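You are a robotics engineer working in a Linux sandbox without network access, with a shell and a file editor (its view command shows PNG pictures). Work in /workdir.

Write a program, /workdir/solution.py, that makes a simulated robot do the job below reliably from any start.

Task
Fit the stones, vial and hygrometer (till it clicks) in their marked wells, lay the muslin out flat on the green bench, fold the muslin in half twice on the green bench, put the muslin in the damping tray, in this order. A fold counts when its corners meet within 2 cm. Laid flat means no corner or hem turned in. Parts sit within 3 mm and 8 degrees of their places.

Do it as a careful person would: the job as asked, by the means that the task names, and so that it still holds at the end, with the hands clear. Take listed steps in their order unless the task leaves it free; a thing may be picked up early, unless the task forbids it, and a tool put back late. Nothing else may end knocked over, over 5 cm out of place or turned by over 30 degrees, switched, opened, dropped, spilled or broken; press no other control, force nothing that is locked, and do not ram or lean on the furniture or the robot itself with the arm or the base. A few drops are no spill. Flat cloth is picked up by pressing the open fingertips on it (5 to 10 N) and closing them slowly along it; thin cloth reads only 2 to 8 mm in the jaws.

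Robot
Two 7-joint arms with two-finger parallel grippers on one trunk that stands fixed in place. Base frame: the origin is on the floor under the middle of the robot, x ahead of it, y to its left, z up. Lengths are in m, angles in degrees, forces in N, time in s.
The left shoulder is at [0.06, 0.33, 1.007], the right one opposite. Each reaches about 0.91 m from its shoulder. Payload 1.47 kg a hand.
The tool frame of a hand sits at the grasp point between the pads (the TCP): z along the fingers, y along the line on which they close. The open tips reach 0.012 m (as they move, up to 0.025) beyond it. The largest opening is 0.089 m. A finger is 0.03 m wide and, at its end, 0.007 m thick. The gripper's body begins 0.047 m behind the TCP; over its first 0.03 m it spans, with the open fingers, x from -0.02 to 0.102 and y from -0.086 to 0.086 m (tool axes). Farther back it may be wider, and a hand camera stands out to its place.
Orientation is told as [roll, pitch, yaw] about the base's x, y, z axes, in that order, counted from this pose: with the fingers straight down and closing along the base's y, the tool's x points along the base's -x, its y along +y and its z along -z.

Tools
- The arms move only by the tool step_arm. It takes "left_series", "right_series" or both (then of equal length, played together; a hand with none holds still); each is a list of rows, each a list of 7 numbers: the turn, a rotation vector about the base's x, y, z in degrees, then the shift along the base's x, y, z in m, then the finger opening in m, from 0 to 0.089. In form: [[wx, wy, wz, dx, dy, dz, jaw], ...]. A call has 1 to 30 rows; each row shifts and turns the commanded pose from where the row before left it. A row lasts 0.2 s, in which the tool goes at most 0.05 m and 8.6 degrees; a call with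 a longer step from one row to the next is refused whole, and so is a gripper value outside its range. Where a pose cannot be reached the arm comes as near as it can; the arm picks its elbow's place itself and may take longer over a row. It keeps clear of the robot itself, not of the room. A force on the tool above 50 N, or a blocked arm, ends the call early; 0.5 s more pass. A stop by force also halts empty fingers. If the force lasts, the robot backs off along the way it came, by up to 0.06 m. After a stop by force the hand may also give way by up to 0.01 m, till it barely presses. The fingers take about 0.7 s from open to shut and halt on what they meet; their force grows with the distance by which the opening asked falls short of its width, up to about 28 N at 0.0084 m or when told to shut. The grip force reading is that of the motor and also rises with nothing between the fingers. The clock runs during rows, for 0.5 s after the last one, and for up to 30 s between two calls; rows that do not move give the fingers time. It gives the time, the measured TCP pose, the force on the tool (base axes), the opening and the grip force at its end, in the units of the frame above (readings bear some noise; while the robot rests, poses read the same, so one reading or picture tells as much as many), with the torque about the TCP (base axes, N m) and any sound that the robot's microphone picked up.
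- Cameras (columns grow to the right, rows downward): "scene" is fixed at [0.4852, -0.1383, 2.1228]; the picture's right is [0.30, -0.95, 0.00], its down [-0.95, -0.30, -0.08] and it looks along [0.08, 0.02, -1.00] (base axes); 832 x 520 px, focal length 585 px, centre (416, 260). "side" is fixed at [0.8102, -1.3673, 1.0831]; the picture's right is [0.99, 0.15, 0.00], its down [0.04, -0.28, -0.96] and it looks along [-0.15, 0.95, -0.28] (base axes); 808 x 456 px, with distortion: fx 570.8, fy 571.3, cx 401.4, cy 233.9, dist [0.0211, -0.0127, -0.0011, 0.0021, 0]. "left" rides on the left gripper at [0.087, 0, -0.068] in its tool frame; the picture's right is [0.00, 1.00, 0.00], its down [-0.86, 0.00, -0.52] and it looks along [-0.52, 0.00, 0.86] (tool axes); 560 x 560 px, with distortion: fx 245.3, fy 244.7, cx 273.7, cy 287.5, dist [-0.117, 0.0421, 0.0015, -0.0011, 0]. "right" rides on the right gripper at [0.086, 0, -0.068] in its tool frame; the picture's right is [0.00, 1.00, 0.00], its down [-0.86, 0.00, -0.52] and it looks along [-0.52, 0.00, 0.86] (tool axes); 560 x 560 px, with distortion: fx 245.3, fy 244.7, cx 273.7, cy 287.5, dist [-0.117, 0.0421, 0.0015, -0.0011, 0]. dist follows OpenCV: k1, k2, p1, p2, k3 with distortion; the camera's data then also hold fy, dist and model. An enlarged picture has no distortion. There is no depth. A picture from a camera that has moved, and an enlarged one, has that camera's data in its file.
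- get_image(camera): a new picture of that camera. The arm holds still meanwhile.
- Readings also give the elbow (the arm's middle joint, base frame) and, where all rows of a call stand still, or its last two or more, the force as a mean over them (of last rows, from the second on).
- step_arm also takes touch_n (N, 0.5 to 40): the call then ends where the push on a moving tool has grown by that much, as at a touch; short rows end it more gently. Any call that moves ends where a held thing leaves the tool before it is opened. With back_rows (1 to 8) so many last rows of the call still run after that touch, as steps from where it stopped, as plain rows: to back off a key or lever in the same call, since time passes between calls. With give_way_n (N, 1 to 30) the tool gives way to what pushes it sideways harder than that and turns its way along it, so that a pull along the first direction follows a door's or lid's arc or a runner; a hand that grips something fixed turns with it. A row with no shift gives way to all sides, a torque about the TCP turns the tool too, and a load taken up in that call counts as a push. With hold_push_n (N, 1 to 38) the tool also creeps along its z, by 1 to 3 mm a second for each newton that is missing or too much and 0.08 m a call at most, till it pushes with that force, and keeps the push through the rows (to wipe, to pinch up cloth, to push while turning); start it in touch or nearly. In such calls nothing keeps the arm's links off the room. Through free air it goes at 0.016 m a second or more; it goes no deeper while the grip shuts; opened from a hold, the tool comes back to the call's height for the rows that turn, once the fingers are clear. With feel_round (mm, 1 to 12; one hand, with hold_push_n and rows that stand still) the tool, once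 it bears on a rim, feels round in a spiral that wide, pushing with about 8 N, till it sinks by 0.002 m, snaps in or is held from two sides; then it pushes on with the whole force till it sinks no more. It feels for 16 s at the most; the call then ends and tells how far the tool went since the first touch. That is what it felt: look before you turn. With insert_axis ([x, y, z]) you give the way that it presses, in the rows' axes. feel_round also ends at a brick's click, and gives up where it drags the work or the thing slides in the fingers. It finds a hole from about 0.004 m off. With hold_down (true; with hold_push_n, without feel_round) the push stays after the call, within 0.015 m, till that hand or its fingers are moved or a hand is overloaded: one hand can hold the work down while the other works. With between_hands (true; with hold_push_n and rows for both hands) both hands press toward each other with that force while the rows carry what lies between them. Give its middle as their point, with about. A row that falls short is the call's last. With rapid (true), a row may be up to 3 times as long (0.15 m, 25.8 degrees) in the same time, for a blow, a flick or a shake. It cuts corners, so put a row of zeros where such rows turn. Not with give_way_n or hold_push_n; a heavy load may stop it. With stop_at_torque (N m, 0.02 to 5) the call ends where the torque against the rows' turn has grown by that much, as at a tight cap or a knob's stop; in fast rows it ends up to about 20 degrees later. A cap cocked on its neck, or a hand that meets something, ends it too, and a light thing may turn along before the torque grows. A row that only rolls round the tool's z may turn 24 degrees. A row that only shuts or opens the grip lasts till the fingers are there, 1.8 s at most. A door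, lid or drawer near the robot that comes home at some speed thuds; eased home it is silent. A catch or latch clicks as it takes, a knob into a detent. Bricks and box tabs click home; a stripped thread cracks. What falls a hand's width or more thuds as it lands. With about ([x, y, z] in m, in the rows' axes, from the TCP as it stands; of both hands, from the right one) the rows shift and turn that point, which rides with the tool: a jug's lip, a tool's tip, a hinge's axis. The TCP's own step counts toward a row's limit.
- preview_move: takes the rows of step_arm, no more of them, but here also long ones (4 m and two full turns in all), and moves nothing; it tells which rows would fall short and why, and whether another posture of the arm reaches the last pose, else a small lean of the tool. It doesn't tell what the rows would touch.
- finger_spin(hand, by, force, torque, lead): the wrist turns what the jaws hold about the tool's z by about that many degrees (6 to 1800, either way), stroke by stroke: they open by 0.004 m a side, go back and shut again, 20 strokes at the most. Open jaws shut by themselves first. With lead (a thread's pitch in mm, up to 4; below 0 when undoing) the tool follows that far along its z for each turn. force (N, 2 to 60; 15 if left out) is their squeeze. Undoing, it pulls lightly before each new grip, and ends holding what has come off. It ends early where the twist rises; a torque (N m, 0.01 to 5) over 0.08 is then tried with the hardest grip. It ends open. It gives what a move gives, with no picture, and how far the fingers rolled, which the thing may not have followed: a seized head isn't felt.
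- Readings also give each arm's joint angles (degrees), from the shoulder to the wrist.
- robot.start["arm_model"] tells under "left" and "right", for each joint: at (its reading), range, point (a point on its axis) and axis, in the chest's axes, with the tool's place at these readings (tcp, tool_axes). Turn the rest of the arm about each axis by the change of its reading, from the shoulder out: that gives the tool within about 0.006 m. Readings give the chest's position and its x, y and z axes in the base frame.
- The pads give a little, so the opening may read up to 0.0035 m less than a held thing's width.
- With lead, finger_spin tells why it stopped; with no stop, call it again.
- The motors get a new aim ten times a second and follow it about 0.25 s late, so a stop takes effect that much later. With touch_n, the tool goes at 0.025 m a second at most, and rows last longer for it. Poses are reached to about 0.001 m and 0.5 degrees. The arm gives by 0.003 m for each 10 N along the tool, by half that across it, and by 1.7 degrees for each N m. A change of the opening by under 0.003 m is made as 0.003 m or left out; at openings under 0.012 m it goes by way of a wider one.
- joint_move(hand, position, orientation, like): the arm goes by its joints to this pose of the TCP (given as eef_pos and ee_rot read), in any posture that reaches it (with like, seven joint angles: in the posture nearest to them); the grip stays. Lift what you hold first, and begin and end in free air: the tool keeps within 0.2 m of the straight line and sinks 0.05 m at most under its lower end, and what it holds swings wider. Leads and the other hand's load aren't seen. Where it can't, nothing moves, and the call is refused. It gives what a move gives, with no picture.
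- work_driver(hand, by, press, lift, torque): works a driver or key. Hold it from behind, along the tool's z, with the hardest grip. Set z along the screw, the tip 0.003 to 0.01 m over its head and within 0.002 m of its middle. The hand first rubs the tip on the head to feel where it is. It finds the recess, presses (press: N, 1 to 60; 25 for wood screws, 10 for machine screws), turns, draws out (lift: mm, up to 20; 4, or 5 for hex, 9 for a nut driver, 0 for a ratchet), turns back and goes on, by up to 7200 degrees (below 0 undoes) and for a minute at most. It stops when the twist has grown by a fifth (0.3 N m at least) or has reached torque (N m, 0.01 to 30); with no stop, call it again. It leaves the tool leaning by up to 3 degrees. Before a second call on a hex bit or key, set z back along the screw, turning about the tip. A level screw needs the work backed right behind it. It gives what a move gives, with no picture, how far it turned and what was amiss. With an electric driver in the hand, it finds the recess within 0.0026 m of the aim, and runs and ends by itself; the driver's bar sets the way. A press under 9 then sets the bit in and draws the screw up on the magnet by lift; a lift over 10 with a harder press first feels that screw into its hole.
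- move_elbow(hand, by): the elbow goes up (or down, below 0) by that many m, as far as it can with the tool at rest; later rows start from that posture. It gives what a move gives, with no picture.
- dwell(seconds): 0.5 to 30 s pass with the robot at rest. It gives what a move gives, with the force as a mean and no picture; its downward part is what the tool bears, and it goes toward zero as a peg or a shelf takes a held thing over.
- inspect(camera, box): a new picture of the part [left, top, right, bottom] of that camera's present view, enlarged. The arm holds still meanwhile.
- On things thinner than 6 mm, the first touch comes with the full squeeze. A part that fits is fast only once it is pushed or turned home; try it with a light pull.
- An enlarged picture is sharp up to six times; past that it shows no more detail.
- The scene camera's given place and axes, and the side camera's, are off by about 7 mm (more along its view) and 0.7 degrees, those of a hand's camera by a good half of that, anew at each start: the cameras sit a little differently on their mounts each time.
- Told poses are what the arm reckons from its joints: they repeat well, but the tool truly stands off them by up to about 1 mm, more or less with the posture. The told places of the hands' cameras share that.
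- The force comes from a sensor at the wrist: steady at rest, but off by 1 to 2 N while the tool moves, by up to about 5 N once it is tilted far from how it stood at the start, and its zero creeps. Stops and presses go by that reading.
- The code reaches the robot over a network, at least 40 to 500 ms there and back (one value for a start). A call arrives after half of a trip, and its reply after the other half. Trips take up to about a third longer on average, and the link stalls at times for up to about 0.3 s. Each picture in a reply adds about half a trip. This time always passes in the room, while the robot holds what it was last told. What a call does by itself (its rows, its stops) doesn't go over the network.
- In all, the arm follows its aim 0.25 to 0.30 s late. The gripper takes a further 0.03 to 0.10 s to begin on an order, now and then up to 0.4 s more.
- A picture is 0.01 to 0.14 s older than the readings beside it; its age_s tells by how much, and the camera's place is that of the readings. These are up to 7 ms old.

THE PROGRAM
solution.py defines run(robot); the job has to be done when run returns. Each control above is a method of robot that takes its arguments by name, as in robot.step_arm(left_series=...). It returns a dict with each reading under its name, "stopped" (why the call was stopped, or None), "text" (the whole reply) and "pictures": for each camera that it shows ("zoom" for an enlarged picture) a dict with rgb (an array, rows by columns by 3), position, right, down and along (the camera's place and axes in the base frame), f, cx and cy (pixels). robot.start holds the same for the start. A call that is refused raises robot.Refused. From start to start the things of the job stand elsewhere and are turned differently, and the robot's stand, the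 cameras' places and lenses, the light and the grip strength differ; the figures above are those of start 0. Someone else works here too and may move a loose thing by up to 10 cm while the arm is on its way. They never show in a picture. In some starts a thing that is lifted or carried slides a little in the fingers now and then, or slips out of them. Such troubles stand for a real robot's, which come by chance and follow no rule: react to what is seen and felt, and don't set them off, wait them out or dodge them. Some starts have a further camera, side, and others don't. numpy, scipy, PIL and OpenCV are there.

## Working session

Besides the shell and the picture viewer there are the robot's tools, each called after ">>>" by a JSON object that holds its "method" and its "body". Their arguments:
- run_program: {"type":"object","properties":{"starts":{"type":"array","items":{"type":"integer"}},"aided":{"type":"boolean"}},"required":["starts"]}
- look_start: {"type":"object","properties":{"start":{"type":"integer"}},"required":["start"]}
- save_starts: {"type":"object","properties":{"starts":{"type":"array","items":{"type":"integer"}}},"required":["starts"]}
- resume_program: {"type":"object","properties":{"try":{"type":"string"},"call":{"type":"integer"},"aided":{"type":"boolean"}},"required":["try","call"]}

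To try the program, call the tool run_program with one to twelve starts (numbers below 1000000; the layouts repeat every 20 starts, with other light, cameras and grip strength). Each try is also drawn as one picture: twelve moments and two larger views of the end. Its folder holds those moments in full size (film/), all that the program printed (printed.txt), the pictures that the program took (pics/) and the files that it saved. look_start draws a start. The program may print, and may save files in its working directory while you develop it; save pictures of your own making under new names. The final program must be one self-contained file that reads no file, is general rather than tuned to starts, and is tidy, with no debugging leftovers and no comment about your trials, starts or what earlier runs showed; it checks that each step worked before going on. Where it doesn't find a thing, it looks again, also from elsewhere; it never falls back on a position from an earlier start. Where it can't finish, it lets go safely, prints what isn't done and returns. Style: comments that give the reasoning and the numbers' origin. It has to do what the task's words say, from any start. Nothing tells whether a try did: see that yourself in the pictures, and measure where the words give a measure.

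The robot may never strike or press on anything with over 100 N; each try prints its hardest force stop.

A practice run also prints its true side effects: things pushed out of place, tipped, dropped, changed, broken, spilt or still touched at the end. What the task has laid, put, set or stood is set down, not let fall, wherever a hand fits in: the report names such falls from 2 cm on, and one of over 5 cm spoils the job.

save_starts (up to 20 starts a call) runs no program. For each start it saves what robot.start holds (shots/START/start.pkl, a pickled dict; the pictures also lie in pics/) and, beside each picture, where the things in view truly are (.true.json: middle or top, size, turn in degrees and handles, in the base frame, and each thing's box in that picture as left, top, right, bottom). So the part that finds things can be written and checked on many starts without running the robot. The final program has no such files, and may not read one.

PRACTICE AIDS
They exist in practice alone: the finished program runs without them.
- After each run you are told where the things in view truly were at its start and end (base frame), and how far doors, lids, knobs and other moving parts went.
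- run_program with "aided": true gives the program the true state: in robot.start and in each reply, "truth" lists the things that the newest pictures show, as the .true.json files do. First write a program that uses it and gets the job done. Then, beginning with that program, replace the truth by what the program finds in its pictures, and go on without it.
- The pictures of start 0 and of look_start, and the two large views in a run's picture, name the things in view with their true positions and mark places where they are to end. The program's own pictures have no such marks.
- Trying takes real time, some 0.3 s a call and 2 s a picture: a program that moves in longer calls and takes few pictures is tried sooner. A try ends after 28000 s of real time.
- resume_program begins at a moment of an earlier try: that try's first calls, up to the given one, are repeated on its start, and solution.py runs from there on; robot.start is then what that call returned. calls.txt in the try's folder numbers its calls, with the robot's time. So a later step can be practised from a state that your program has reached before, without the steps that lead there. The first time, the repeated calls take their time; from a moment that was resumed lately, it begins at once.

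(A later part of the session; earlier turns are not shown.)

```bash
cd /workdir; cat src/i_flatten.py src/j_fold.py src/k_run.py
```

```text
# ---------------------------------------------------------------- laying the muslin out

ROUNDS = 70
ROUNDS = 26  #DEV


def hem_pinch(hand, sheet, corner, way, inward, deeper=0.0):
    """Along the hem that runs from the corner that way, the fingers' edge flush with it and the outer
    pad 8 mm from the other hem. This pleat can be spread flat again, and tucks no hem under."""
    way = unit(way)
    inward = left_of(way) * np.sign(cross(way, inward))
    along, across = (sheet.outline - corner) @ way, (sheet.outline - corner) @ inward
    hem = np.median(np.r_[0, across[(abs(along - 0.033) < 0.02) & (abs(across) < 0.04)]]) + deeper
    side = np.median(np.r_[0, along[(abs(across - hem - 0.016) < 0.008) & (abs(along) < 0.06)]])
    return Pinch(hand, corner + (side + 0.029) * way + (hem + 0.013) * inward, way, 0.042)


def hem_pinches(sheet, left, right, deeper=0.0):
    return [hem_pinch('left', sheet, left, right - left, sheet.centre - left, deeper),
            hem_pinch('right', sheet, right, left - right, sheet.centre - right, deeper)]


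def tip_pinch(hand, sheet, tip, partner):
    """A clean corner is taken by the hem that leads toward the partner, any other tip along its middle."""
    if tip.score > 0.45:
        return hem_pinch(hand, sheet, tip.p, *sorted(tip.hems, key=lambda hem: hem @ (tip.p - partner)))
    return Pinch(hand, tip.p + 0.043 * tip.inward, tip.inward, 0.05)


class Flattener:
    """Hung from two points and dragged onto the bench, the muslin shows its true corners at the
    trailing end. Once two neighbouring corners are held, it comes down flat."""

    def __init__(self, handler):
        self.handler, self.arms, self.random = handler, handler.arms, np.random.default_rng(0)
        self.remember(np.zeros(2), [])

    def remember(self, ahead, ends, turned_over=False):
        """The way of the last drag, and the tips that were held: their places and how they were trusted."""
        self.ahead, self.ends, self.turned_over = ahead, ends, turned_over
        self.wiped, self.pressed = [], False

    def earlier(self, tip):
        return [trust for xy, trust in self.ends if length(xy - tip.p) < 0.09]

    def trust(self, sheet, tip):
        """How likely the tip is a true corner: by its shape, and because it was held as one or hung lowest."""
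        lowest = self.ahead.any() and ((tip.p - sheet.outline) @ self.ahead).max() < 0.02 and tip.angle < 130
        return tip.score + (1 - tip.score) * max(0.5 * lowest, 0.6 * max(self.earlier(tip), default=0))

    def drag_out(self, sheet, merit):
        """One hand lifts the muslin clear by the tip of most merit that it reaches, and drags it out
        aslant, into reach of both hands."""
        handler, arms = self.handler, self.arms
        tips = sorted(sheet.corners, key=merit, reverse=True)
        options = [(tip_pinch(hand, sheet, tip, sheet.centre), tip.score) for hand in HANDS for tip in tips]
        options += [(Pinch(hand, sheet.outline.mean(0), way, 0.04), 0) for hand in HANDS for way in np.eye(2)]
        pinch, trust = next((option for option in options if handler.arrange([option[0]])), (None, 0))
        if pinch is None:
            raise Failed('the muslin is out of reach')
        if not handler.pinch([pinch], sheet):
            return
        hand, held = pinch.hand, arms.cmd[pinch.hand]
        side = 1 if hand == 'left' else -1
        first = np.array([handler.near + 0.09, handler.middle - side * 0.17])
        last = np.array([handler.near + 0.34, handler.middle + side * 0.19])
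        yaw = np.clip(held.yaw, azimuth(hand, last) + 60, azimuth(hand, last) + 300)
        top, end = Pose([*first, 1.22], yaw), Pose([*last, LET_GO_Z + 0.003], yaw)
        # Out of the tray it goes straight up, so as not to sweep over the vial.
        lifted = held.but(z=1.15 if pinch.floor == BAY_Z else 0.88)
        self.remember(np.zeros(2), [])
        if handler.carry([{hand: lifted}, {hand: top}], rest=2) and handler.carry([{hand: end}], step=0.035):
            handler.let_go(smooth=pinch.draw and trust > 0.45)
            handler.expected = (first + last) / 2
            self.remember(unit(last - first), [(last, trust)])
        note('one')  #DEV

    def lay(self, pinches, sheet, trusts, on_hem, turn_over=False):
        """Hangs the muslin from both hands, draws it taut and lays it down."""
        handler, arms = self.handler, self.arms
        if not handler.pinch(pinches, sheet):
            return
        held = {hand: arms.cmd[hand] for hand in HANDS}
        line = held['left'].xy - held['right'].xy
        upper_face_stays = 1 if cross(line, sheet.outline.mean(0) - held['right'].xy) > 0 else -1
        ahead = np.array([-upper_face_stays if turn_over else upper_face_stays, 0.0])
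        turn = wrap(90 - heading(line))

        def station(xy, z, span, part=1.0):
            half = toward(heading(line) + part * turn) * span / 2
            return {hand: leaned(hand, Pose([*(xy + side * half), z], held[hand].yaw + part * turn), way=(1, 0))
                    for hand, side in zip(HANDS, (1, -1))}

        taken, here, slack = held['right'].xy + line / 2, np.array([0.5, handler.middle]), length(line) - 0.012
        self.remember(np.zeros(2), [])
        rising = [station(taken + part * (here - taken), 0.85 + 0.28 * part, slack, part) for part in (0.33, 0.67, 1)]
        if not handler.carry([{hand: held[hand].but(z=0.85) for hand in HANDS}] + rising):
            return
        arms.go(station(here, 1.13, max(slack, min(0.42, handler.room - 0.04))), step=0.005, touch_n=2.5)
        span = length(arms.cmd['left'].xy - arms.cmd['right'].xy) - 0.006
        print('   span', round(span, 3), [arms.width(h) for h in HANDS])  #DEV
        # Held by a hem, the muslin hangs by its other side; the pleats take 0.1 m of the held one.
        touch = BENCH_Z - 0.004 + SIDES[int(span + 0.1 < SIDES.mean())] - 0.03 * turn_over
        # The lower hem meets the bench on a shallow slope, so that it trails and no corner buckles
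        # under. The way is 0.43 m long, so that its end drags the whole cloth straight.
        start = np.array([0.30 if ahead[0] > 0 else max(handler.near, 0.33) + 0.43, handler.middle])
        way = [(0, touch + 0.012), (0.13, touch - 0.018), (0.37, 0.80), (0.42, 0.778), (0.43, LET_GO_Z + 0.012 * turn_over)]
        if (handler.carry([station(start, 1.13, span)], rest=2)
                and handler.carry([station(start + x * ahead, z, span) for x, z in way], step=0.03)):
            ends = [(arms.cmd[hand].xy + [0, side * 0.04], trust) for hand, side, trust in zip(HANDS, (1, -1), trusts)]
            strokes = {hand: 0.01 * ahead + [0, side * 0.015] for hand, side in zip(HANDS, (1, -1))}
            handler.let_go(smooth=on_hem and not turn_over, then=strokes if on_hem and not turn_over else None)
            handler.expected = start + 0.25 * ahead
            self.remember(ahead, ends, turn_over)
        note('flip' if turn_over else 'quart' if on_hem and abs(turn) > 60 else 'hem' if on_hem else 'rough', '>' if ahead[0] > 0 else '<')  #DEV

    def lay_by_tips(self, sheet):
        """Lays the muslin by the two tips most likely to be neighbouring corners, if the hands reach any."""
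        options = []
        for a, b in itertools.permutations(sheet.corners, 2):
            distance, way = length(b.p - a.p), unit(b.p - a.p)
            if distance < 0.2 or way[1] > 0.25:
                continue
            inward = left_of(way) * np.sign(cross(way, sheet.centre - a.p))
            on_hem = (sheet.open > 0.55 and 0.27 < distance < 0.37
                      and min(a.inward @ unit(inward + way), b.inward @ unit(inward - way)) > 0.88)
            trusts = [self.trust(sheet, a), self.trust(sheet, b)]
            # Tips farther apart than a side is long are the ends of a diagonal, and would give a triangle.
            # The same two tips as before would give the same shape.
            score = (sum(trusts) + 2 * np.prod(trusts) * np.exp(-((distance - 0.33) / 0.04) ** 2) + 0.4 * on_hem
                     - (distance > 0.365) - bool(self.earlier(a) and self.earlier(b))
                     + min(distance, 0.3) - 0.2 * way[1] + self.random.normal(0, 0.05))
            pinches = (hem_pinches(sheet, a.p, b.p) if on_hem
                       else [tip_pinch('left', sheet, a, b.p), tip_pinch('right', sheet, b, a.p)])
            options.append((score, pinches, trusts, on_hem))
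        for _, pinches, trusts, on_hem in sorted(options, key=lambda option: -option[0]):
            if self.handler.arrange(pinches):
                print('   trusts', np.round(trusts, 2))  #DEV
                self.lay(pinches, sheet, trusts, on_hem)
                return True
        return False

    def trailing_first(self, sheet):
        """The indices of the frame's corners, in the order of the last drag."""
        return np.argsort(sheet.frame @ (self.ahead if self.ahead.any() else [1, 0]))

    def lay_by_hem(self, sheet, mends):
        """Lays the nearly flat muslin anew. What is turned in at the hem that hangs lowest falls half
        open, and comes down flat if it was on top. If it was underneath, the muslin has to be turned
        over; that leaves the held hem folded back, so the other one is held next."""
        order = self.trailing_first(sheet)
        trailing, leading, beside = order[:2], order[2:], np.argsort(sheet.frame[:, 1])[:2]
        near, right, far, left = middles_of(sheet)
        depth, width = length(far - near), length(left - right)
        short = depth + width < SIDES.sum() - 0.012
        plans = [(trailing, False), (leading, False)]
        if not self.turned_over:
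            if sheet.turned_in[trailing].any() or short and not sheet.turned_in.any() and mends % 2:
                plans.insert(0, (leading, True))
            # A side hem hangs lowest only after a quarter turn.
            if short and width < min(depth + 0.015, 0.345) and mends - self.quartered > 2:
                plans.insert(0, (beside, False))
        for ends, turn_over in plans:
            corners = sorted(sheet.frame[ends], key=lambda p: -p[0] if ends is beside else -p[1])
            pinches = hem_pinches(sheet, *corners, deeper=0.03 * turn_over)
            if self.handler.arrange(pinches):
                self.quartered = mends if ends is beside else self.quartered
                self.lay(pinches, sheet, [1, 1], True, turn_over)
                return True
            print('   NOHEM', ends is beside, turn_over)  #DEV
        return False

    def wipe(self, sheet, index, press=False):
        """One fingertip holds the cloth down while the other skims outward over a corner and opens
        what is folded onto it; tilted, the hand bears on the first alone. To press, it rocks onto
        the outer fingertip every 8 mm, which takes out the creases that would curl the corner up."""
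        handler, arms, corner = self.handler, self.arms, sheet.frame[index]
        hems = np.array([unit(sheet.frame[k] - corner) for k in (index - 1, index - 3)])
        tip = sheet.outline[np.argmin(length(sheet.outline - corner))]
        inward = unit(hems.sum(0) if press else np.maximum(hems @ (tip - corner), 0.001) @ hems)
        anchor = corner + 0.012 * hems.sum(0) + 0.058 * inward
        self.wiped.append((corner, sheet.gaps[index]))
        for hand in HANDS if anchor[1] > handler.middle - 0.05 else HANDS[::-1]:
            pinch = Pinch(hand, anchor, inward, 0.0, lean=-1.0 * inward)
            if not handler.arrange([pinch]):
                continue
            if handler.land([pinch], sheet, half=0.08):
                pose = arms.cmd[hand]
                path = [pose] * 2
                for jaw in np.linspace(0.012, 0.08, 10):
                    here = pose.but(jaw=jaw, xy=pose.xy - jaw / 2 * inward)
                    rocked = here.but(lean=here.lean + 3 * inward)
                    path += [here] + [rocked, rocked, here, here] * int(press and 0.04 < jaw < 0.07)
                arms.play({hand: path}, hold_push_n=8)
                arms.go({hand: handler.risen(hand, 0.82)}, step=0.02)
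            note('P' if press else 'w', '%s%s' % ('nf'[int(corner[0] > sheet.centre[0])], 'rl'[int(corner[1] > sheet.centre[1])]))  #DEV
            return True
        return False

    def touch_up(self, sheet):
        """Wipes over the worst corner that looks drawn in, as long as that helps."""
        for index in np.argsort(-sheet.gaps - sheet.turned_in):
            corner, gap = sheet.frame[index], sheet.gaps[index]
            in_vain = any(length(p - corner) < 0.1 and before < gap + 0.003 for p, before in self.wiped)
            if (gap > 0.008 or sheet.turned_in[index]) and not in_vain and self.wipe(sheet, index):
                return True
        return False

    def unfold(self, tail):
        """A folded muslin opens only if it is lifted by a true corner; these lie toward `tail`."""
        sheet = self.handler.look()
        self.remember(np.zeros(2), [])
        if sheet.open < 0.6:
            self.drag_out(sheet, lambda tip: tip.p @ tail)

    def run(self, rounds):
        """Works till the muslin lies flat, and returns it as seen then."""
        best, stalls, mends, self.quartered = 0.0, 0, 0, -2
        for _ in rounds:
            sheet = self.handler.look()
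            if sheet.flat and self.pressed:
                return sheet
            if sheet.flat:
                for index in range(4):
                    self.wipe(sheet, index, press=True)
                self.pressed = True
                continue
            nearly = sheet.open > 0.92 and max(sheet.gaps.max(), sheet.shortfall) < 0.038 and sheet.dent < 0.016
            if nearly and self.touch_up(sheet):
                continue
            hem_trails = self.turned_over and sheet.open > 0.55
            if hem_trails and not self.wiped:
                # What lay underneath is on top now, and is wiped open before the fingers clamp it.
                for index in self.trailing_first(sheet)[:2]:
                    self.wipe(sheet, index)
                continue
            if (sheet.open > 0.8 or hem_trails) and self.lay_by_hem(sheet, mends):
                best, stalls, mends = 0.0, 0, mends + 1
                continue
            stalls = 0 if sheet.open > best + 0.04 else stalls + 1
            best = max(best, sheet.open)
            if stalls >= 3 or not self.lay_by_tips(sheet):
                # Where laying gains nothing, one hand shakes the folds up anew.
                self.drag_out(sheet, lambda tip: self.trust(sheet, tip) + self.random.normal(0, 0.15))
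                best, stalls = 0.0, 0
        raise Failed('the muslin would not lie flat')


# ---------------------------------------------------------------- folding the muslin

class Folder:
    """The muslin is pinched at both ends of its middle line and lifted, so that the halves hang side
    by side with their corners together, and is then laid down doubled. No corner is touched."""

    def __init__(self, handler):
        self.handler, self.arms, self.place = handler, handler.arms, handler.place
        self.slack, self.tail = 0.0125, toward(45)        # tail: the side on which the true corners lie
        self.slack = 0.03  #DEV

    def drape(self, turn, end, ahead, way, over):
        """Lifts the held cloth to the height `over`, turns it and takes it along `ahead` to `end`.
        The way's stations are (distance from the end, height, backward lean of the fingers)."""
        held = {p.hand: self.arms.cmd[p.hand].but(lean=p.lean) for p in self.handler.holding}
        middle, start = np.mean([pose.xy for pose in held.values()], 0), end - way[0][0] * ahead

        def station(xy, z, angle=turn, lean=0):
            rotation = toward(np.array([angle, angle + 90]))
            return {hand: Pose([*(xy + (pose.xy - middle) @ rotation), z], pose.yaw + angle, pose.lean @ rotation - lean * ahead)
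                    for hand, pose in held.items()}

        parts = np.linspace(0, 1, 2 + int(abs(turn) / 15))
        aloft = [station(middle + part * (start - middle), over, part * turn) for part in parts]
        return (self.handler.carry(aloft + [station(start, way[0][1])], step=0.03, turn=6, rest=4)
                and self.handler.carry([station(end - back * ahead, z, lean=lean) for back, z, lean in way[1:]], step=0.025))

    def lay_doubled(self, hanging):
        """Lays the hanging halves down toward the robot. Their hems meet the bench on a slope of 1 in 6,
        so that they trail and no corner buckles under. At the end the fingers lean back by 25 degrees,
        for the fold to fall onto its side. Returns the folded sheet as seen then, or None."""
        handler, cmd, touch = self.handler, self.arms.cmd, BENCH_Z + hanging
        end, ahead = np.array([handler.near + 0.09, handler.middle]), np.array([-1.0, 0])
        way = [(0.33, touch + 0.01, 0), (0.15, touch - 0.02, 0), (0.035, BENCH_Z + 0.05, 25), (0, BENCH_Z + 0.034, 25)]
        if not self.drape(wrap(90 - heading(cmd['left'].xy - cmd['right'].xy)), end, ahead, way, touch + 0.045):
            return None
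        for pinch in handler.holding:
            # The finger that lies on the fold is the one to move.
            pinch.draw, pinch.way = True, pinch.way * np.sign(pinch.way_now(cmd[pinch.hand]) @ ahead)
        handler.let_go()
        handler.expected = end - hanging / 2 * ahead
        return handler.look()

    def take_sheet(self, sheet):
        """Pinches the middles of the side hems. Returns the length that will hang, or None."""
        near, right, far, left = middles_of(sheet)
        line = unit(left - right)
        pinches = [Pinch(hand, xy, left_of(line), 0.045, draw=False)
                   for hand, xy in zip(HANDS, (left - 0.018 * line, right + 0.018 * line))]
        if self.handler.arrange(pinches) and self.handler.pinch(pinches, sheet):
            return length(far - near) / 2

    def take_strip(self, strip):
        """On two loose layers the fingers may slide the top one alone. So the right hand first lifts
        the folded edge, which raises a ridge in both, and the left hand takes that ridge's open end.
        The hands lean apart, to make room for the right one's camera."""
        near, right, far, left = middles_of(strip)
        line = unit(far - near)
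        first = Pinch('right', near + 0.022 * line, left_of(line), 0.045, draw=False, lean=20 * line)
        second = Pinch('left', far - 0.028 * line, left_of(line), 0.06, draw=False, lean=-15 * line)
        planned = first.middle.copy()
        if not (self.handler.arrange([first]) and self.handler.arrange([second])):
            return None
        first.yaw = second.yaw = 180 + heading(line)
        if self.handler.pinch([first], strip, half=0.12):
            pose = self.arms.cmd['right']
            self.handler.carry([{'right': pose.but(xy=pose.xy - 0.035 * line)}], step=0.01)
            second.middle += first.middle - planned - 0.035 * line
            if self.handler.pinch([second], None, press=False):
                return length(left - right) / 2

    def halved(self, sheet, size):
        """Whether the sheet is the rectangle of this size, give or take the 5 mm by which a fold
        bulges. Layers that miss each other by 2 cm make it 7 mm wider still, or leave a corner
        of its frame empty; a layer that is turned under or rumpled makes it smaller or uneven."""
        excess = sheet.size.T - np.sort(size)
        print('   excess', (excess * 1e3).round().tolist(), 'slack', self.slack)  #DEV
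        return max(abs(excess).max(), sheet.gaps.max(), 1.5 * sheet.dent) < self.slack

    def fold(self, sheet, take):
        """Returns the folded sheet, or None. A missed pinch is tried again while the sheet keeps its shape."""
        for _ in range(3):
            hanging = take(sheet)
            if hanging:
                return self.lay_doubled(hanging)
            before, sheet = sheet, self.handler.look()
            if abs(sheet.size - before.size).max() > 0.01:
                return None
        return None

    def fold_twice(self, sheet):
        """Returns the muslin folded in four, or None if a fold didn't come out true."""
        near, right, far, left = middles_of(sheet)
        depth, width = SIDES if length(left - right) > length(far - near) else SIDES[::-1]
        self.tail = toward(45)
        note('fold1')  #DEV
        strip = self.fold(sheet, self.take_sheet)
        if strip is None or not self.halved(strip, [depth / 2, width]):
            return None
        note('fold2')  #DEV
        packet = self.fold(strip, self.take_strip)
        return packet if packet is not None and self.halved(packet, SIDES / 2) else None

    def way_to_bay(self, start, back):
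        """Places for the hand, in along the bay's diagonal that comes from the far left, and the way
        in which the packet trails at each. It follows like a trailer 0.17 m long. Of many curves the
        one is taken that brings it in straightest, never pushes it and keeps it off the vial."""
        tray = self.place.tray
        bay, vial = tray.xy(BAY_MIDDLE), tray.well(3)
        ahead = max(SQUARE @ tray.frame / 2 ** 0.5, key=lambda diagonal: diagonal @ toward(-120))

        def curve(run_up, *asides):
            # The packet's middle trails the pinch by 0.08 m, and its corners lie 0.12 m from there.
            posts = [start, *(bay + np.c_[[-run_up, -0.1, 0.02, 0.08], [*asides, 0]] @ [ahead, left_of(ahead)])]
            places = np.vstack([np.linspace(a, b, 11)[1:] for a, b in zip(posts, posts[1:])])
            moves, backs = np.diff(places, axis=0, prepend=[start]), [back]
            for move in moves:
                backs.append(unit(0.17 * backs[-1] - move))
            pushed = np.max(np.sum(moves * backs[:-1], 1) / length(moves))
            backs = np.array(backs[1:])
            to_vial = vial - places - 0.07 * backs
            clear = np.min(abs(np.sum(to_vial * backs, 1)) + abs(cross(to_vial, backs))) - 0.122 - 0.02
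            inside = min(0.68 - length(places - SHOULDER['right'][:2]).max(), depth_in(self.place.bench, posts[1]) - 0.08)
            # Turning is best done on the bench, before the packet bears on the rim.
            swerve = abs(cross(backs[20:], backs[19:-1])).sum()
            cost = (abs(cross(backs[-1], ahead)) + 0.2 * swerve + 0.2 * length(moves).sum()
                    + 2 * max(pushed - 0.1, 0) - 30 * min(clear, 0) - 10 * min(inside, 0))
            return cost, places, backs

        wide = np.linspace(-0.12, 0.12, 9)
        curves = itertools.starmap(curve, itertools.product((0.37, 0.3, 0.22), wide, wide * 2 / 3, wide[2:7] / 3))
        return min(curves, key=lambda found: found[0])[1:]

    def stow(self, packet):
        """Takes the packet by its nose, the corner where the folds meet, and tows it over the bench and
        the rim into the bay. If it hung free, its layers would fan out."""
        handler, arms = self.handler, self.arms
        self.place.see_tray()
        for _ in range(3):
            nose, _, tail, _ = np.roll(packet.frame, -np.argmin(packet.frame.sum(1)), 0)
            back = unit(tail - nose)
            # The outer finger lands on the bench, 3 mm lower than the inner one, and so gathers all layers.
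            pinch = Pinch('right', nose + 0.02 * back, back, 0.05, lean=4 * back)
            if not handler.arrange([pinch]):
                return False
            pinch.yaw = heading(back) + 90
            if handler.pinch([pinch], packet, 0.0022):
                break
            packet = handler.look()
        else:
            return False
        pose = arms.cmd['right']
        places, backs = self.way_to_bay(pose.xy, back)
        # The fingertips go 0.06 m over the bench, and sink once the nose has crossed the rim.
        heights = BENCH_Z + tip_length(0) + np.interp(length(places - places[-1]), [0, 0.05, 0.18], [0.022, 0.04, 0.06])
        stations = [{'right': Pose([*xy, z], pose.yaw + wrap(heading(trail) - heading(back)))}
                    for xy, z, trail in zip(places, heights, backs)]
        if not handler.carry([{'right': pose.but(z=heights[0])}] + stations, step=0.016):
            return False
        pinch.floor, self.tail = BAY_Z, backs[-1]
        handler.let_go(smooth=True)
        note('tray')  #DEV
        self.place.see_tray()
        handler.expected = self.place.tray.xy(BAY_MIDDLE)
        packet = handler.look()
        bay = self.place.tray.xy(BAY_MIDDLE + BAY_HALF * SQUARE)
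        print('   inside', round(min(depth_in(bay, p) for p in packet.outline), 3))  #DEV
        return min(depth_in(bay, p) for p in packet.outline) > -0.012 and self.halved(packet, SIDES / 2)


# ---------------------------------------------------------------- the job

STEPS = ('fit the stones, the vial and the hygrometer', 'lay the muslin out flat', 'fold it twice', 'put it in the tray')


def withdraw(arms):
    """Sets down whatever a hand still holds, and takes both hands up, clear of the work."""
    for hand in HANDS:
        if arms.width(hand) > arms.cmd[hand].jaw + 0.001:
            arms.touch_down(hand, BENCH_Z + tip_length(0), step=0.01)
            arms.go({hand: arms.cmd[hand].but(jaw=min(arms.width(hand) + 0.02, OPEN))}, rest=2)
    arms.go({hand: leaned(hand, pose.but(z=max(pose.z, 0.95))) for hand, pose in arms.cmd.items()})


def run(robot):
    place, done = Workplace(robot), 0
    try:
        place.survey()
        place.calibrate()
        print('layout', layout(place))  #DEV
        Fitter(place).run()
        place.see_tray()
        handler = Handler(place)
        flattener, folder, rounds = Flattener(handler), Folder(handler), iter(range(ROUNDS))
        while True:
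            done = 1
            sheet = flattener.run(rounds)
            done = 2
            packet = folder.fold_twice(sheet)
            done = 3
            if packet is not None and folder.stow(packet):
                break
            # A fold that has not come out true, or has not stayed so, is made anew from the flat muslin.
            done = 1
            flattener.unfold(folder.tail)
    except (Failed, robot.Refused) as reason:
        print(f'Stopped: {reason}. Not done: {"; ".join(STEPS[done:])}.')
    except Exception: import traceback; print(traceback.format_exc())  #DEV
    withdraw(place.arms)
```

```bash
cd /workdir; cat src/a_arms.py; cat dev/log.py dev/report.py dev/x_common.py dev/y_common.py; cat dev/z2.py; cat dev/lg.sh dev/last.sh
```

```text
import itertools

import cv2
import numpy as np
from scipy import ndimage, optimize
from scipy.spatial.transform import Rotation

HANDS = ('left', 'right')
SHOULDER = {'left': np.array([0.06, 0.33, 1.007]), 'right': np.array([0.06, -0.33, 1.007])}
OPEN = 0.089
BENCH_Z = 0.73
FINGERS_DOWN = np.diag([-1.0, 1.0, -1.0])      # the tool's axes at roll = pitch = yaw = 0


class Failed(Exception):
    """A step of the job could not be finished."""


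# ---------------------------------------------------------------- plane geometry

def unit(v):
    v = np.asarray(v, float)
    return v / max(np.linalg.norm(v), 1e-12)


def length(v):
    return np.linalg.norm(v, axis=-1)


def heading(v):
    return float(np.degrees(np.arctan2(v[1], v[0])))


def toward(degrees):
    a = np.radians(degrees)
    return np.stack([np.cos(a), np.sin(a)], -1)


def wrap(degrees):
    return (degrees + 180.0) % 360.0 - 180.0


def cross(a, b):
    return a[..., 0] * b[..., 1] - a[..., 1] * b[..., 0]


def left_of(v):
    return np.stack([-v[..., 1], v[..., 0]], -1)


def at_height(xy, z):
    xy = np.asarray(xy, float)
    return np.concatenate([xy, np.broadcast_to(z, xy.shape[:-1])[..., None]], -1)


def other(hand):
    return 'left' if hand == 'right' else 'right'


# ---------------------------------------------------------------- moving the arms

def tip_length(jaw):
    """How far the fingertips reach beyond the TCP: they swing on an arc as they close."""
    return float(np.interp(jaw, [0, 0.015, 0.03, 0.05, 0.07, OPEN],
                           [0.0243, 0.0249, 0.0248, 0.0227, 0.0185, 0.012]))


class Pose:
    """Place of the TCP, yaw, lean and opening. The yaw is not wrapped, so that it also tells
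    which way round the wrist turns. The lean points where the fingers point, in degrees."""

    def __init__(self, p, yaw, lean=(0, 0), jaw=0.0):
        self.p, self.yaw = np.array(p, float), float(yaw)
        self.lean, self.jaw = np.array(lean, float), float(jaw)

    @classmethod
    def from_axes(cls, p, axes, near_yaw, jaw):
        z = axes[:, 2]
        lean = unit(z[:2]) * np.degrees(np.arctan2(length(z[:2]), -z[2]))
        upright = Rotation.from_rotvec([-lean[1], lean[0], 0], degrees=True).as_matrix()
        yaw = heading((upright @ axes @ FINGERS_DOWN)[:, 0])
        return cls(p, near_yaw + wrap(yaw - near_yaw), lean, jaw)

    @property
    def xy(self):
        return self.p[:2]

    @property
    def z(self):
        return self.p[2]

    @property
    def axes(self):
        lean = Rotation.from_rotvec([self.lean[1], -self.lean[0], 0], degrees=True)
        return (lean * Rotation.from_euler('z', self.yaw, degrees=True)).as_matrix() @ FINGERS_DOWN

    def but(self, p=None, xy=None, z=None, yaw=None, lean=None, jaw=None):
        p = np.array(self.p if p is None else p, float)
        if xy is not None:
            p[:2] = xy
        if z is not None:
            p[2] = z
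        return Pose(p, self.yaw if yaw is None else yaw, self.lean if lean is None else lean,
                    self.jaw if jaw is None else jaw)

    def mix(self, to, t):
        return Pose(self.p + t * (to.p - self.p), self.yaw + t * (to.yaw - self.yaw),
                    self.lean + t * (to.lean - self.lean), self.jaw + t * (to.jaw - self.jaw))


def azimuth(hand, p):
    return heading(np.asarray(p)[:2] - SHOULDER[hand][:2])


def spare_reach(hand, pose):
    """By the arm model the wrist lies 0.247 m behind the TCP and 0.076 m toward the shoulder,
    and can get 0.649 m away from the shoulder."""
    z, d = pose.axes[:, 2], pose.p - SHOULDER[hand]
    out = unit([d[0], d[1], 0])
    return 0.649 - length(d - 0.247 * z - 0.076 * unit(out - z * (out @ z)))


def leaned(hand, pose, way=None, most=60):
    """The pose, with the fingers leaning outward just so far that the arm reaches it."""
    way = unit(pose.xy - SHOULDER[hand][:2]) if way is None else np.asarray(way, float)
    for angle in np.arange(0, most + 0.1, 2.5):
        result = pose.but(lean=pose.lean + angle * way)
        if spare_reach(hand, result) >= 0.02:
            break
    return result


class Arms:
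    """Turns poses into rows of step_arm and keeps track of what was commanded."""

    def __init__(self, robot):
        self.robot, self.reply, self.heard, self.cmd = robot, robot.start, '', {}
        for hand in HANDS:
            wrist = self.reply[hand + '_joint angles'][6] * (1 if hand == 'left' else -1)
            place, width = self.reply[hand + '_eef_pos'], self.width(hand)
            self.cmd[hand] = Pose.from_axes(place, self.axes(hand), azimuth(hand, place) + 180 + wrist,
                                            width if width > 0.01 else 0.0)

    def axes(self, hand):
        turn = Rotation.from_euler('xyz', self.reply[hand + '_ee_rot'], degrees=True)
        return turn.as_matrix() @ FINGERS_DOWN

    def pose(self, hand):
        cmd = self.cmd[hand]
        return Pose.from_axes(self.reply[hand + '_eef_pos'], self.axes(hand), cmd.yaw, cmd.jaw)

    def width(self, hand):
        return self.reply[hand + '_width']

    def force(self, hand):
        return np.array(self.reply[hand + '_wrist_force'])

    def wrist_yaw(self, hand, places, yaw, period=180, near=None):
        """Of the yaws that equal this one but for the period, the one nearest to `near` that the
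        wrist can hold at all the places. Its stop lies where the yaw equals the arm's azimuth."""
        azimuths = [azimuth(hand, p) for p in np.atleast_2d(places)]
        low, high = max(azimuths) + 12, min(azimuths) + 348
        near = self.cmd[hand].yaw if near is None else near
        options = yaw + period * np.arange(-8, 9)
        beyond = np.maximum(np.maximum(low - options, options - high), 0)
        return float(np.clip(options[np.argmin(1000 * beyond + abs(options - near))], low, high))

    def play(self, paths, **options):
        """One row for each pose of the paths. Returns why the robot stopped early, or None."""
        for first in range(0, len(next(iter(paths.values()))), 30):
            series = {}
            for hand, path in paths.items():
                rows = series[hand + '_series'] = []
                for pose in path[first:first + 30]:
                    before, self.cmd[hand] = self.cmd[hand], pose
                    turn = Rotation.from_matrix(pose.axes @ before.axes.T).as_rotvec(degrees=True)
                    rows.append([float(v) for v in (*turn, *(pose.p - before.p), np.clip(pose.jaw, 0, OPEN))])
            self.reply = self.robot.step_arm(**series, **options)
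            self.heard += self.reply['text']
            extra = [l for l in self.reply['text'].split('\n') if not l.startswith(('time', 'left_', 'right_', 'chest', 'stopped')) and 'joints allow' not in l]  #DEV
            if extra: print('   TEXT', extra)  #DEV
            stopped = self.reply['stopped']
            open('joints.txt', 'a').write('%.1f %s\n' % (self.reply['time'], '  |  '.join('%s y%.0f l%s %s' % (self.cmd[h].p.round(2), self.cmd[h].yaw, self.cmd[h].lean.round(), np.round(self.reply[h + '_joint angles']).astype(int).tolist()) for h in HANDS)))  #DEV
            push = options.get('hold_push_n', 0)
            lag = max(length(self.pose(hand).p - self.cmd[hand].p) for hand in paths)
            if not stopped and not push and lag > 0.008: print('   lag', self.reply['time'], [(self.pose(h).p - self.cmd[h].p).round(3).tolist() for h in paths])  #DEV
            if not stopped and not push and lag > 0.03:
                stopped = 'the arm fell short'
            if stopped or push:
                for hand in paths:
                    # A pushing tool has crept along its axis, and gives by 0.3 mm a newton.
                    reached = self.pose(hand)
                    self.cmd[hand] = reached.but(p=reached.p + 0.0003 * push * (not stopped) * reached.axes[:, 2])
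            if stopped:
                if 'touch_n' not in options or 'force on the tool changed' not in stopped: print('   STOP', self.reply['time'], stopped)  #DEV
                return stopped
        return None

    def go(self, goals, step=0.045, turn=8.0, rest=0, **options):
        """Moves the hands together through their goals (a pose or a list of poses each)."""
        goals = {h: g if isinstance(g, list) else [g] for h, g in goals.items()}
        paths = {h: [self.cmd[h]] for h in goals}
        for k in range(max(map(len, goals.values()))):
            legs = {h: (paths[h][-1], g[min(k, len(g) - 1)]) for h, g in goals.items()}
            rows = max(max(length(b.p - a.p) / step, (abs(b.yaw - a.yaw) + length(b.lean - a.lean)) / turn, 1)
                       for a, b in legs.values())
            rows = int(np.ceil(rows - 1e-9))
            for h, (a, b) in legs.items():
                paths[h] += [a.mix(b, (i + 1) / rows) for i in range(rows)]
        return self.play({h: path[1:] + [path[-1]] * rest for h, path in paths.items()}, **options)

    def unwind(self, hand):
        """While the upper arm stands upright, joints 1 and 3 can drift against each other toward
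        their stops. This turns them back; it needs free air round the hand."""
        pose = self.pose(hand)
        if abs(self.reply[hand + '_joint angles'][2]) > 50 and pose.z > 0.95:
            print('   unwind', hand, self.reply[hand + '_joint angles'])  #DEV
            try:
                self.reply = self.robot.joint_move(hand=hand, position=pose.p.tolist(),
                                                   orientation=list(self.reply[hand + '_ee_rot']),
                                                   like=[azimuth(hand, pose.p), 0, 0, 110, 0, 75, 0])
            except self.robot.Refused:
                print('   REFUSED')  #DEV
                return
            self.cmd[hand] = self.pose(hand)

    def point(self, hand, in_tool):
        """Where a point that rides with the tool is now."""
        return self.pose(hand).p + self.axes(hand) @ in_tool

    def settle(self, hand, xy, in_tool=np.zeros(3)):
        """Brings that point over xy, taking out the millimetre or so by which the arm misses a pose."""
        for _ in range(3):
            miss = xy - self.point(hand, in_tool)[:2]
            if length(miss) > 0.00025:
                self.go({hand: self.cmd[hand].but(xy=self.cmd[hand].xy + miss)})

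    def touch_down(self, hand, lowest, force=3, step=0.004):
        """Lowers the hand till it feels something. Returns whether it did."""
        return bool(self.go({hand: self.cmd[hand].but(z=lowest)}, step=step, touch_n=force))
import pickle, builtins
_LOG = open('log.txt', 'w')
def print(*a, **k):
    builtins.print(*a, file=_LOG, flush=True)
def keep(name, obj):
    pickle.dump(obj, open(name + '.pkl', 'wb'))

PLANS, NOTES = [], []
def note(*a):
    NOTES.append(''.join(a))
def report(handler, v, sheet, z=None):
    T = [t for t in handler.eyes.truth or [] if t['name'] == 'muslin']; t = T[0] if T else {}
    tag = ' '.join(NOTES); NOTES.clear(); z = z or CLOTH_Z
    plan = Map(sheet.centre, 0.24, 0.001); im = plan.draw(v, z)[0]
    C = np.array(t.get('own_corners', np.zeros((0, 3))))
    for p in C: cv2.circle(im, tuple(map(int, plan.cells(v.cast(p, z)))), 3, (0, 0, 255), -1)
    im = np.ascontiguousarray(im[::-1])
    for c in sheet.corners:
        if c.score > 0.1:
            u = plan.cells(c.p).astype(int); cv2.putText(im, '%.1f' % c.score, (int(u[0]) - 12, int(480 - u[1]) - 6), 0, 0.6, (255, 0, 0), 2)
    cv2.putText(im, '%s a%.2f' % (tag, sheet.open), (5, 26), 0, 0.9, (255, 255, 0), 2)
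    PLANS.append(cv2.resize(im, (375, 375), interpolation=cv2.INTER_AREA))
    S = PLANS + [PLANS[0] * 0] * (-len(PLANS) % 4)
    cv2.imwrite('plans.png', np.vstack([np.hstack(S[i:i + 4]) for i in range(0, len(S), 4)])[..., ::-1])
    mm = lambda a: (np.asarray(a) * 1e3).round().astype(int).tolist()
    order = np.argsort((np.arctan2(*(sheet.frame - sheet.centre).T[::-1]) + np.pi))
    pairs = mm(sorted(length(a - b) for a, b in itertools.combinations(C, 2))) if len(C) else ''
    print('LOOK', len(PLANS), tag, 't%.0f' % handler.arms.reply['time'], 'a%.2f' % sheet.open, t.get('lies_open'), 'size', mm(sheet.size.ravel()), 'gaps', mm(sheet.gaps[order]), 'skew', np.round(sheet.skews[order]).astype(int).tolist(), 'dent', mm(sheet.dent), 'z', mm(C[:, 2].max() - 0.73) if len(C) else '', 'true', pairs)
    pic = dict(v.picture); pic.pop('rgb')
    keep('look%d' % len(PLANS), dict(view=v.__dict__ | dict(tool=v.tool.__dict__, picture=pic), truth=t, outline=sheet.outline, tag=tag))

LAYOUTS = np.array([[0.473, -0.455], [0.417, -0.452], [0.374, -0.443], [0.383, -0.423], [0.398, -0.531], [0.411, -0.387], [0.469, -0.233], [0.39, -0.42], [0.374, -0.465], [0.467, -0.307], [0.421, -0.522], [0.342, -0.477], [0.431, -0.475], [0.435, -0.273], [0.369, -0.479], [0.499, -0.283], [0.413, -0.336], [0.5, -0.389], [0.449, -0.397], [0.474, -0.303]])
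def layout(place): return int(np.argmin(length(LAYOUTS - place.tray.centre)))

def truth_of(place, name='muslin', cams=('scene', 'left', 'right')):
    for cam in cams:
        T = [t for t in place.arms.robot.get_image(camera=cam).get('truth', []) if t['name'] == name]
        if T: return T[0]

def quick_setup(robot):
    """skips survey and calibration; bench and tray from the truth"""
    place = Workplace(robot); arms, eyes = place.arms, place.eyes
    T = {}
    for c in ('scene', 'left', 'right'):
        for t in robot.get_image(camera=c)['truth']: T.setdefault(t['name'], t)
    x, y, _ = T['green bench']['top']
    place.bench = np.array([[x - .39, y - .59], [x + .39, y - .59], [x + .39, y + .36], [x + .16, y + .59], [x - .39, y + .59]])
    tr = T['damping tray']; place.tray = Tray(*tr['centre'][:2], tr['yaw'])
    arms.go({hand: arms.cmd[hand].but(z=max(0.95, arms.cmd[hand].z), jaw=OPEN) for hand in HANDS})
    arms.go({hand: Pose([0.42, s * 0.27, 1.05], 180, jaw=OPEN) for hand, s in zip(HANDS, (1, -1))})
    for h in HANDS: eyes.mount_by_fingers(h, [eyes.look(h)])
    return place

SHOTS = []
def shot(place, hand, tag, half=0.055, point=None):
    arms = place.arms
    point = arms.point(hand, np.array([0, 0, 0.015])) if point is None else point
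    v = place.eyes.zoom(hand, point, half)
    im = cv2.resize(v.rgb, (250, 250), interpolation=cv2.INTER_AREA)
    cv2.putText(im, tag, (3, 14), 0, 0.5, (255, 255, 0), 1)
    SHOTS.append(im); return v
def sheet_out(name, cols):
    S = SHOTS + [SHOTS[0] * 0] * (-len(SHOTS) % cols)
    cv2.imwrite(name + '.png', np.vstack([np.hstack(S[i:i + cols]) for i in range(0, len(S), cols)])[..., ::-1])

def hem_at(place, hand, p, into, span=0.03):
    v = place.eyes.zoom(hand, at_height(p, CLOTH_Z), 0.06)
    plan = Map(p, 0.06, 0.0005); m = cloth_mask(place, plan, v)
    t = np.arange(-span, span, 0.0005)
    vals = sample(m.astype(float), plan.cells(p + t[:, None] * into))
    return p + t[np.argmax(vals > 0.5)] * into

def joints(arms): print('   J', arms.reply['left_joint angles'], arms.reply['right_joint angles'])

LAYOUTS = np.array([[0.473, -0.455], [0.417, -0.452], [0.374, -0.443], [0.383, -0.423], [0.398, -0.531], [0.411, -0.387], [0.469, -0.233], [0.39, -0.42], [0.374, -0.465], [0.467, -0.307], [0.421, -0.522], [0.342, -0.477], [0.431, -0.475], [0.435, -0.273], [0.369, -0.479], [0.499, -0.283], [0.413, -0.336], [0.5, -0.389], [0.449, -0.397], [0.474, -0.303]])
def layout(place): return int(np.argmin(length(LAYOUTS - place.tray.centre)))

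def corners(place, tag):
    t = truth_of(place, cams=('right', 'left', 'scene'))
    C = np.array(t['own_corners']); mm = lambda a: (np.asarray(a) * 1e3).round().astype(int).tolist()
    print('TRUE', tag, mm(C), 'sides', mm(length(C - np.roll(C, -1, 0))), 'top', t.get('top_z'), [place.arms.width(h) for h in HANDS])

VIEWS = []
def snap(place, cam, tag, box=None):
    robot = place.arms.robot
    r = robot.get_image(camera=cam) if box is None else robot.inspect(camera=cam, box=box)
    im = cv2.resize(r['pictures'][cam if box is None else 'zoom']['rgb'], (375, 375), interpolation=cv2.INTER_AREA)
    cv2.putText(im, tag, (3, 20), 0, 0.7, (255, 255, 0), 2); VIEWS.append(im)
    S = VIEWS + [im * 0] * (-len(VIEWS) % 4)
    cv2.imwrite('views.png', np.vstack([np.hstack(S[i:i + 4]) for i in range(0, len(S), 4)])[..., ::-1])

def resumed(robot):
    place = quick_setup(robot); handler = Handler(place)
    handler.expected = np.array(truth_of(place)['centre'][:2])
    return place, handler

def finish(place, handler, folder, packet):
    print('stow', folder.stow(packet)); note('tray')
    handler.look_at('right', place.tray.centre)
    v = place.eyes.zoom('right', at_height(place.tray.centre, BAY_Z), 0.24)
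    report(handler, v, Sheet(evenly(evenly(place.tray.xy(BAY_MIDDLE + BAY_HALF * SQUARE).repeat(20, 0)))), BAY_Z)

def geometry(sheet, w):
    index = int(np.argmax(sheet.frame @ w)); corner = sheet.frame[index]
    hems = np.array([unit(sheet.frame[k] - corner) for k in (index - 1, index - 3)])
    return corner, hems, unit(hems.sum(0))

def tent(handler, sheet, w, hand, anchor, jaw, back):
    """wipe out to jaw, level, close to `back`, open again"""
    arms = handler.arms
    corner, hems, inward = geometry(sheet, w)
    pinch = Pinch(hand, corner + (anchor + 0.012) * inward, inward, 0.0, lean=-1.0 * inward)
    handler.arrange([pinch]); handler.land([pinch], None)
    pose = arms.cmd[hand]
    at = lambda j, lean=0, out=0.012: pose.but(jaw=j, xy=pose.xy - (j / 2 + out) * inward, lean=pose.lean + lean * inward)
    path = [pose] * 2 + [at(j, 0, o) for j, o in zip(np.linspace(0.012, jaw, 6), np.linspace(0, 0.012, 6))] + [at(jaw, 1)] * 3
    arms.play({hand: path}, hold_push_n=8)
    corners(handler.place, 'held'); snap(handler.place, hand, 'held', [200, 260, 360, 420])
    pose = arms.cmd[hand]
    at = lambda j: pose.but(jaw=j, xy=pose.xy + (jaw - j) / 2 * inward)
    arms.play({hand: [at(jaw)] + [at(j) for j in np.linspace(jaw, back, 6)[1:]] + [at(back)] * 2}, hold_push_n=8)
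    corners(handler.place, 'tent'); snap(handler.place, hand, 'tent', [200, 260, 360, 420])
    arms.play({hand: [at(j) for j in np.linspace(max(back, 0.014), jaw + 0.012, 7)]}, hold_push_n=8)
    corners(handler.place, 'spread'); snap(handler.place, hand, 'spread', [200, 260, 360, 420])
    arms.go({hand: handler.risen(hand, 0.82)}, step=0.02, rest=3)
    corners(handler.place, 'after %s %s %s' % (anchor, jaw, back)); snap(handler.place, hand, 'after', [140, 140, 420, 420])

def run(robot):
    import traceback
    try:
        place, handler = resumed(robot)
        sheet = handler.look(); corners(place, 'start')
        tent(handler, sheet, [1, 1], 'left', 0.04, 0.034, 0.018)
        tent(handler, sheet, [1, -1], 'right', 0.04, 0.034, 0.0)
        handler.look()
    except Exception:
        print(traceback.format_exc())
#!/bin/sh
for d in runs/$1; do echo "== $d"; grep -E "^LOOK|excess|inside|LOST|STOP|Stopped|Error|NOHEM" $d/log.txt | sed 's/LOOK //; s/ size / s/; s/ gaps / g/; s/ skew / k/; s/, /,/g; s/ dent / d/; s/ z / z/; s/ true / T/' | awk '{ if ($0 ~ /a0\.[0-5]/ && $0 !~ /fold|tray/) { sub(/ s\[.*/, ""); printf "%s | ", $0 } else print }' | cut -c1-${2:-260}; done
#!/bin/sh
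# shows the log of the last run and stacks its views and plans in v/m.png
d=$(ls -d runs/* | tail -1); echo $d; grep -v "^fingers\|^band\|shift " $d/log.txt | cut -c1-${1:-200}
python -c "
import cv2,numpy as np
I=[cv2.imread('$d/'+n) for n in ('views.png','plans.png')]
cv2.imwrite('v/m.png',np.vstack([i for i in I if i is not None]))" 2>/dev/null
```

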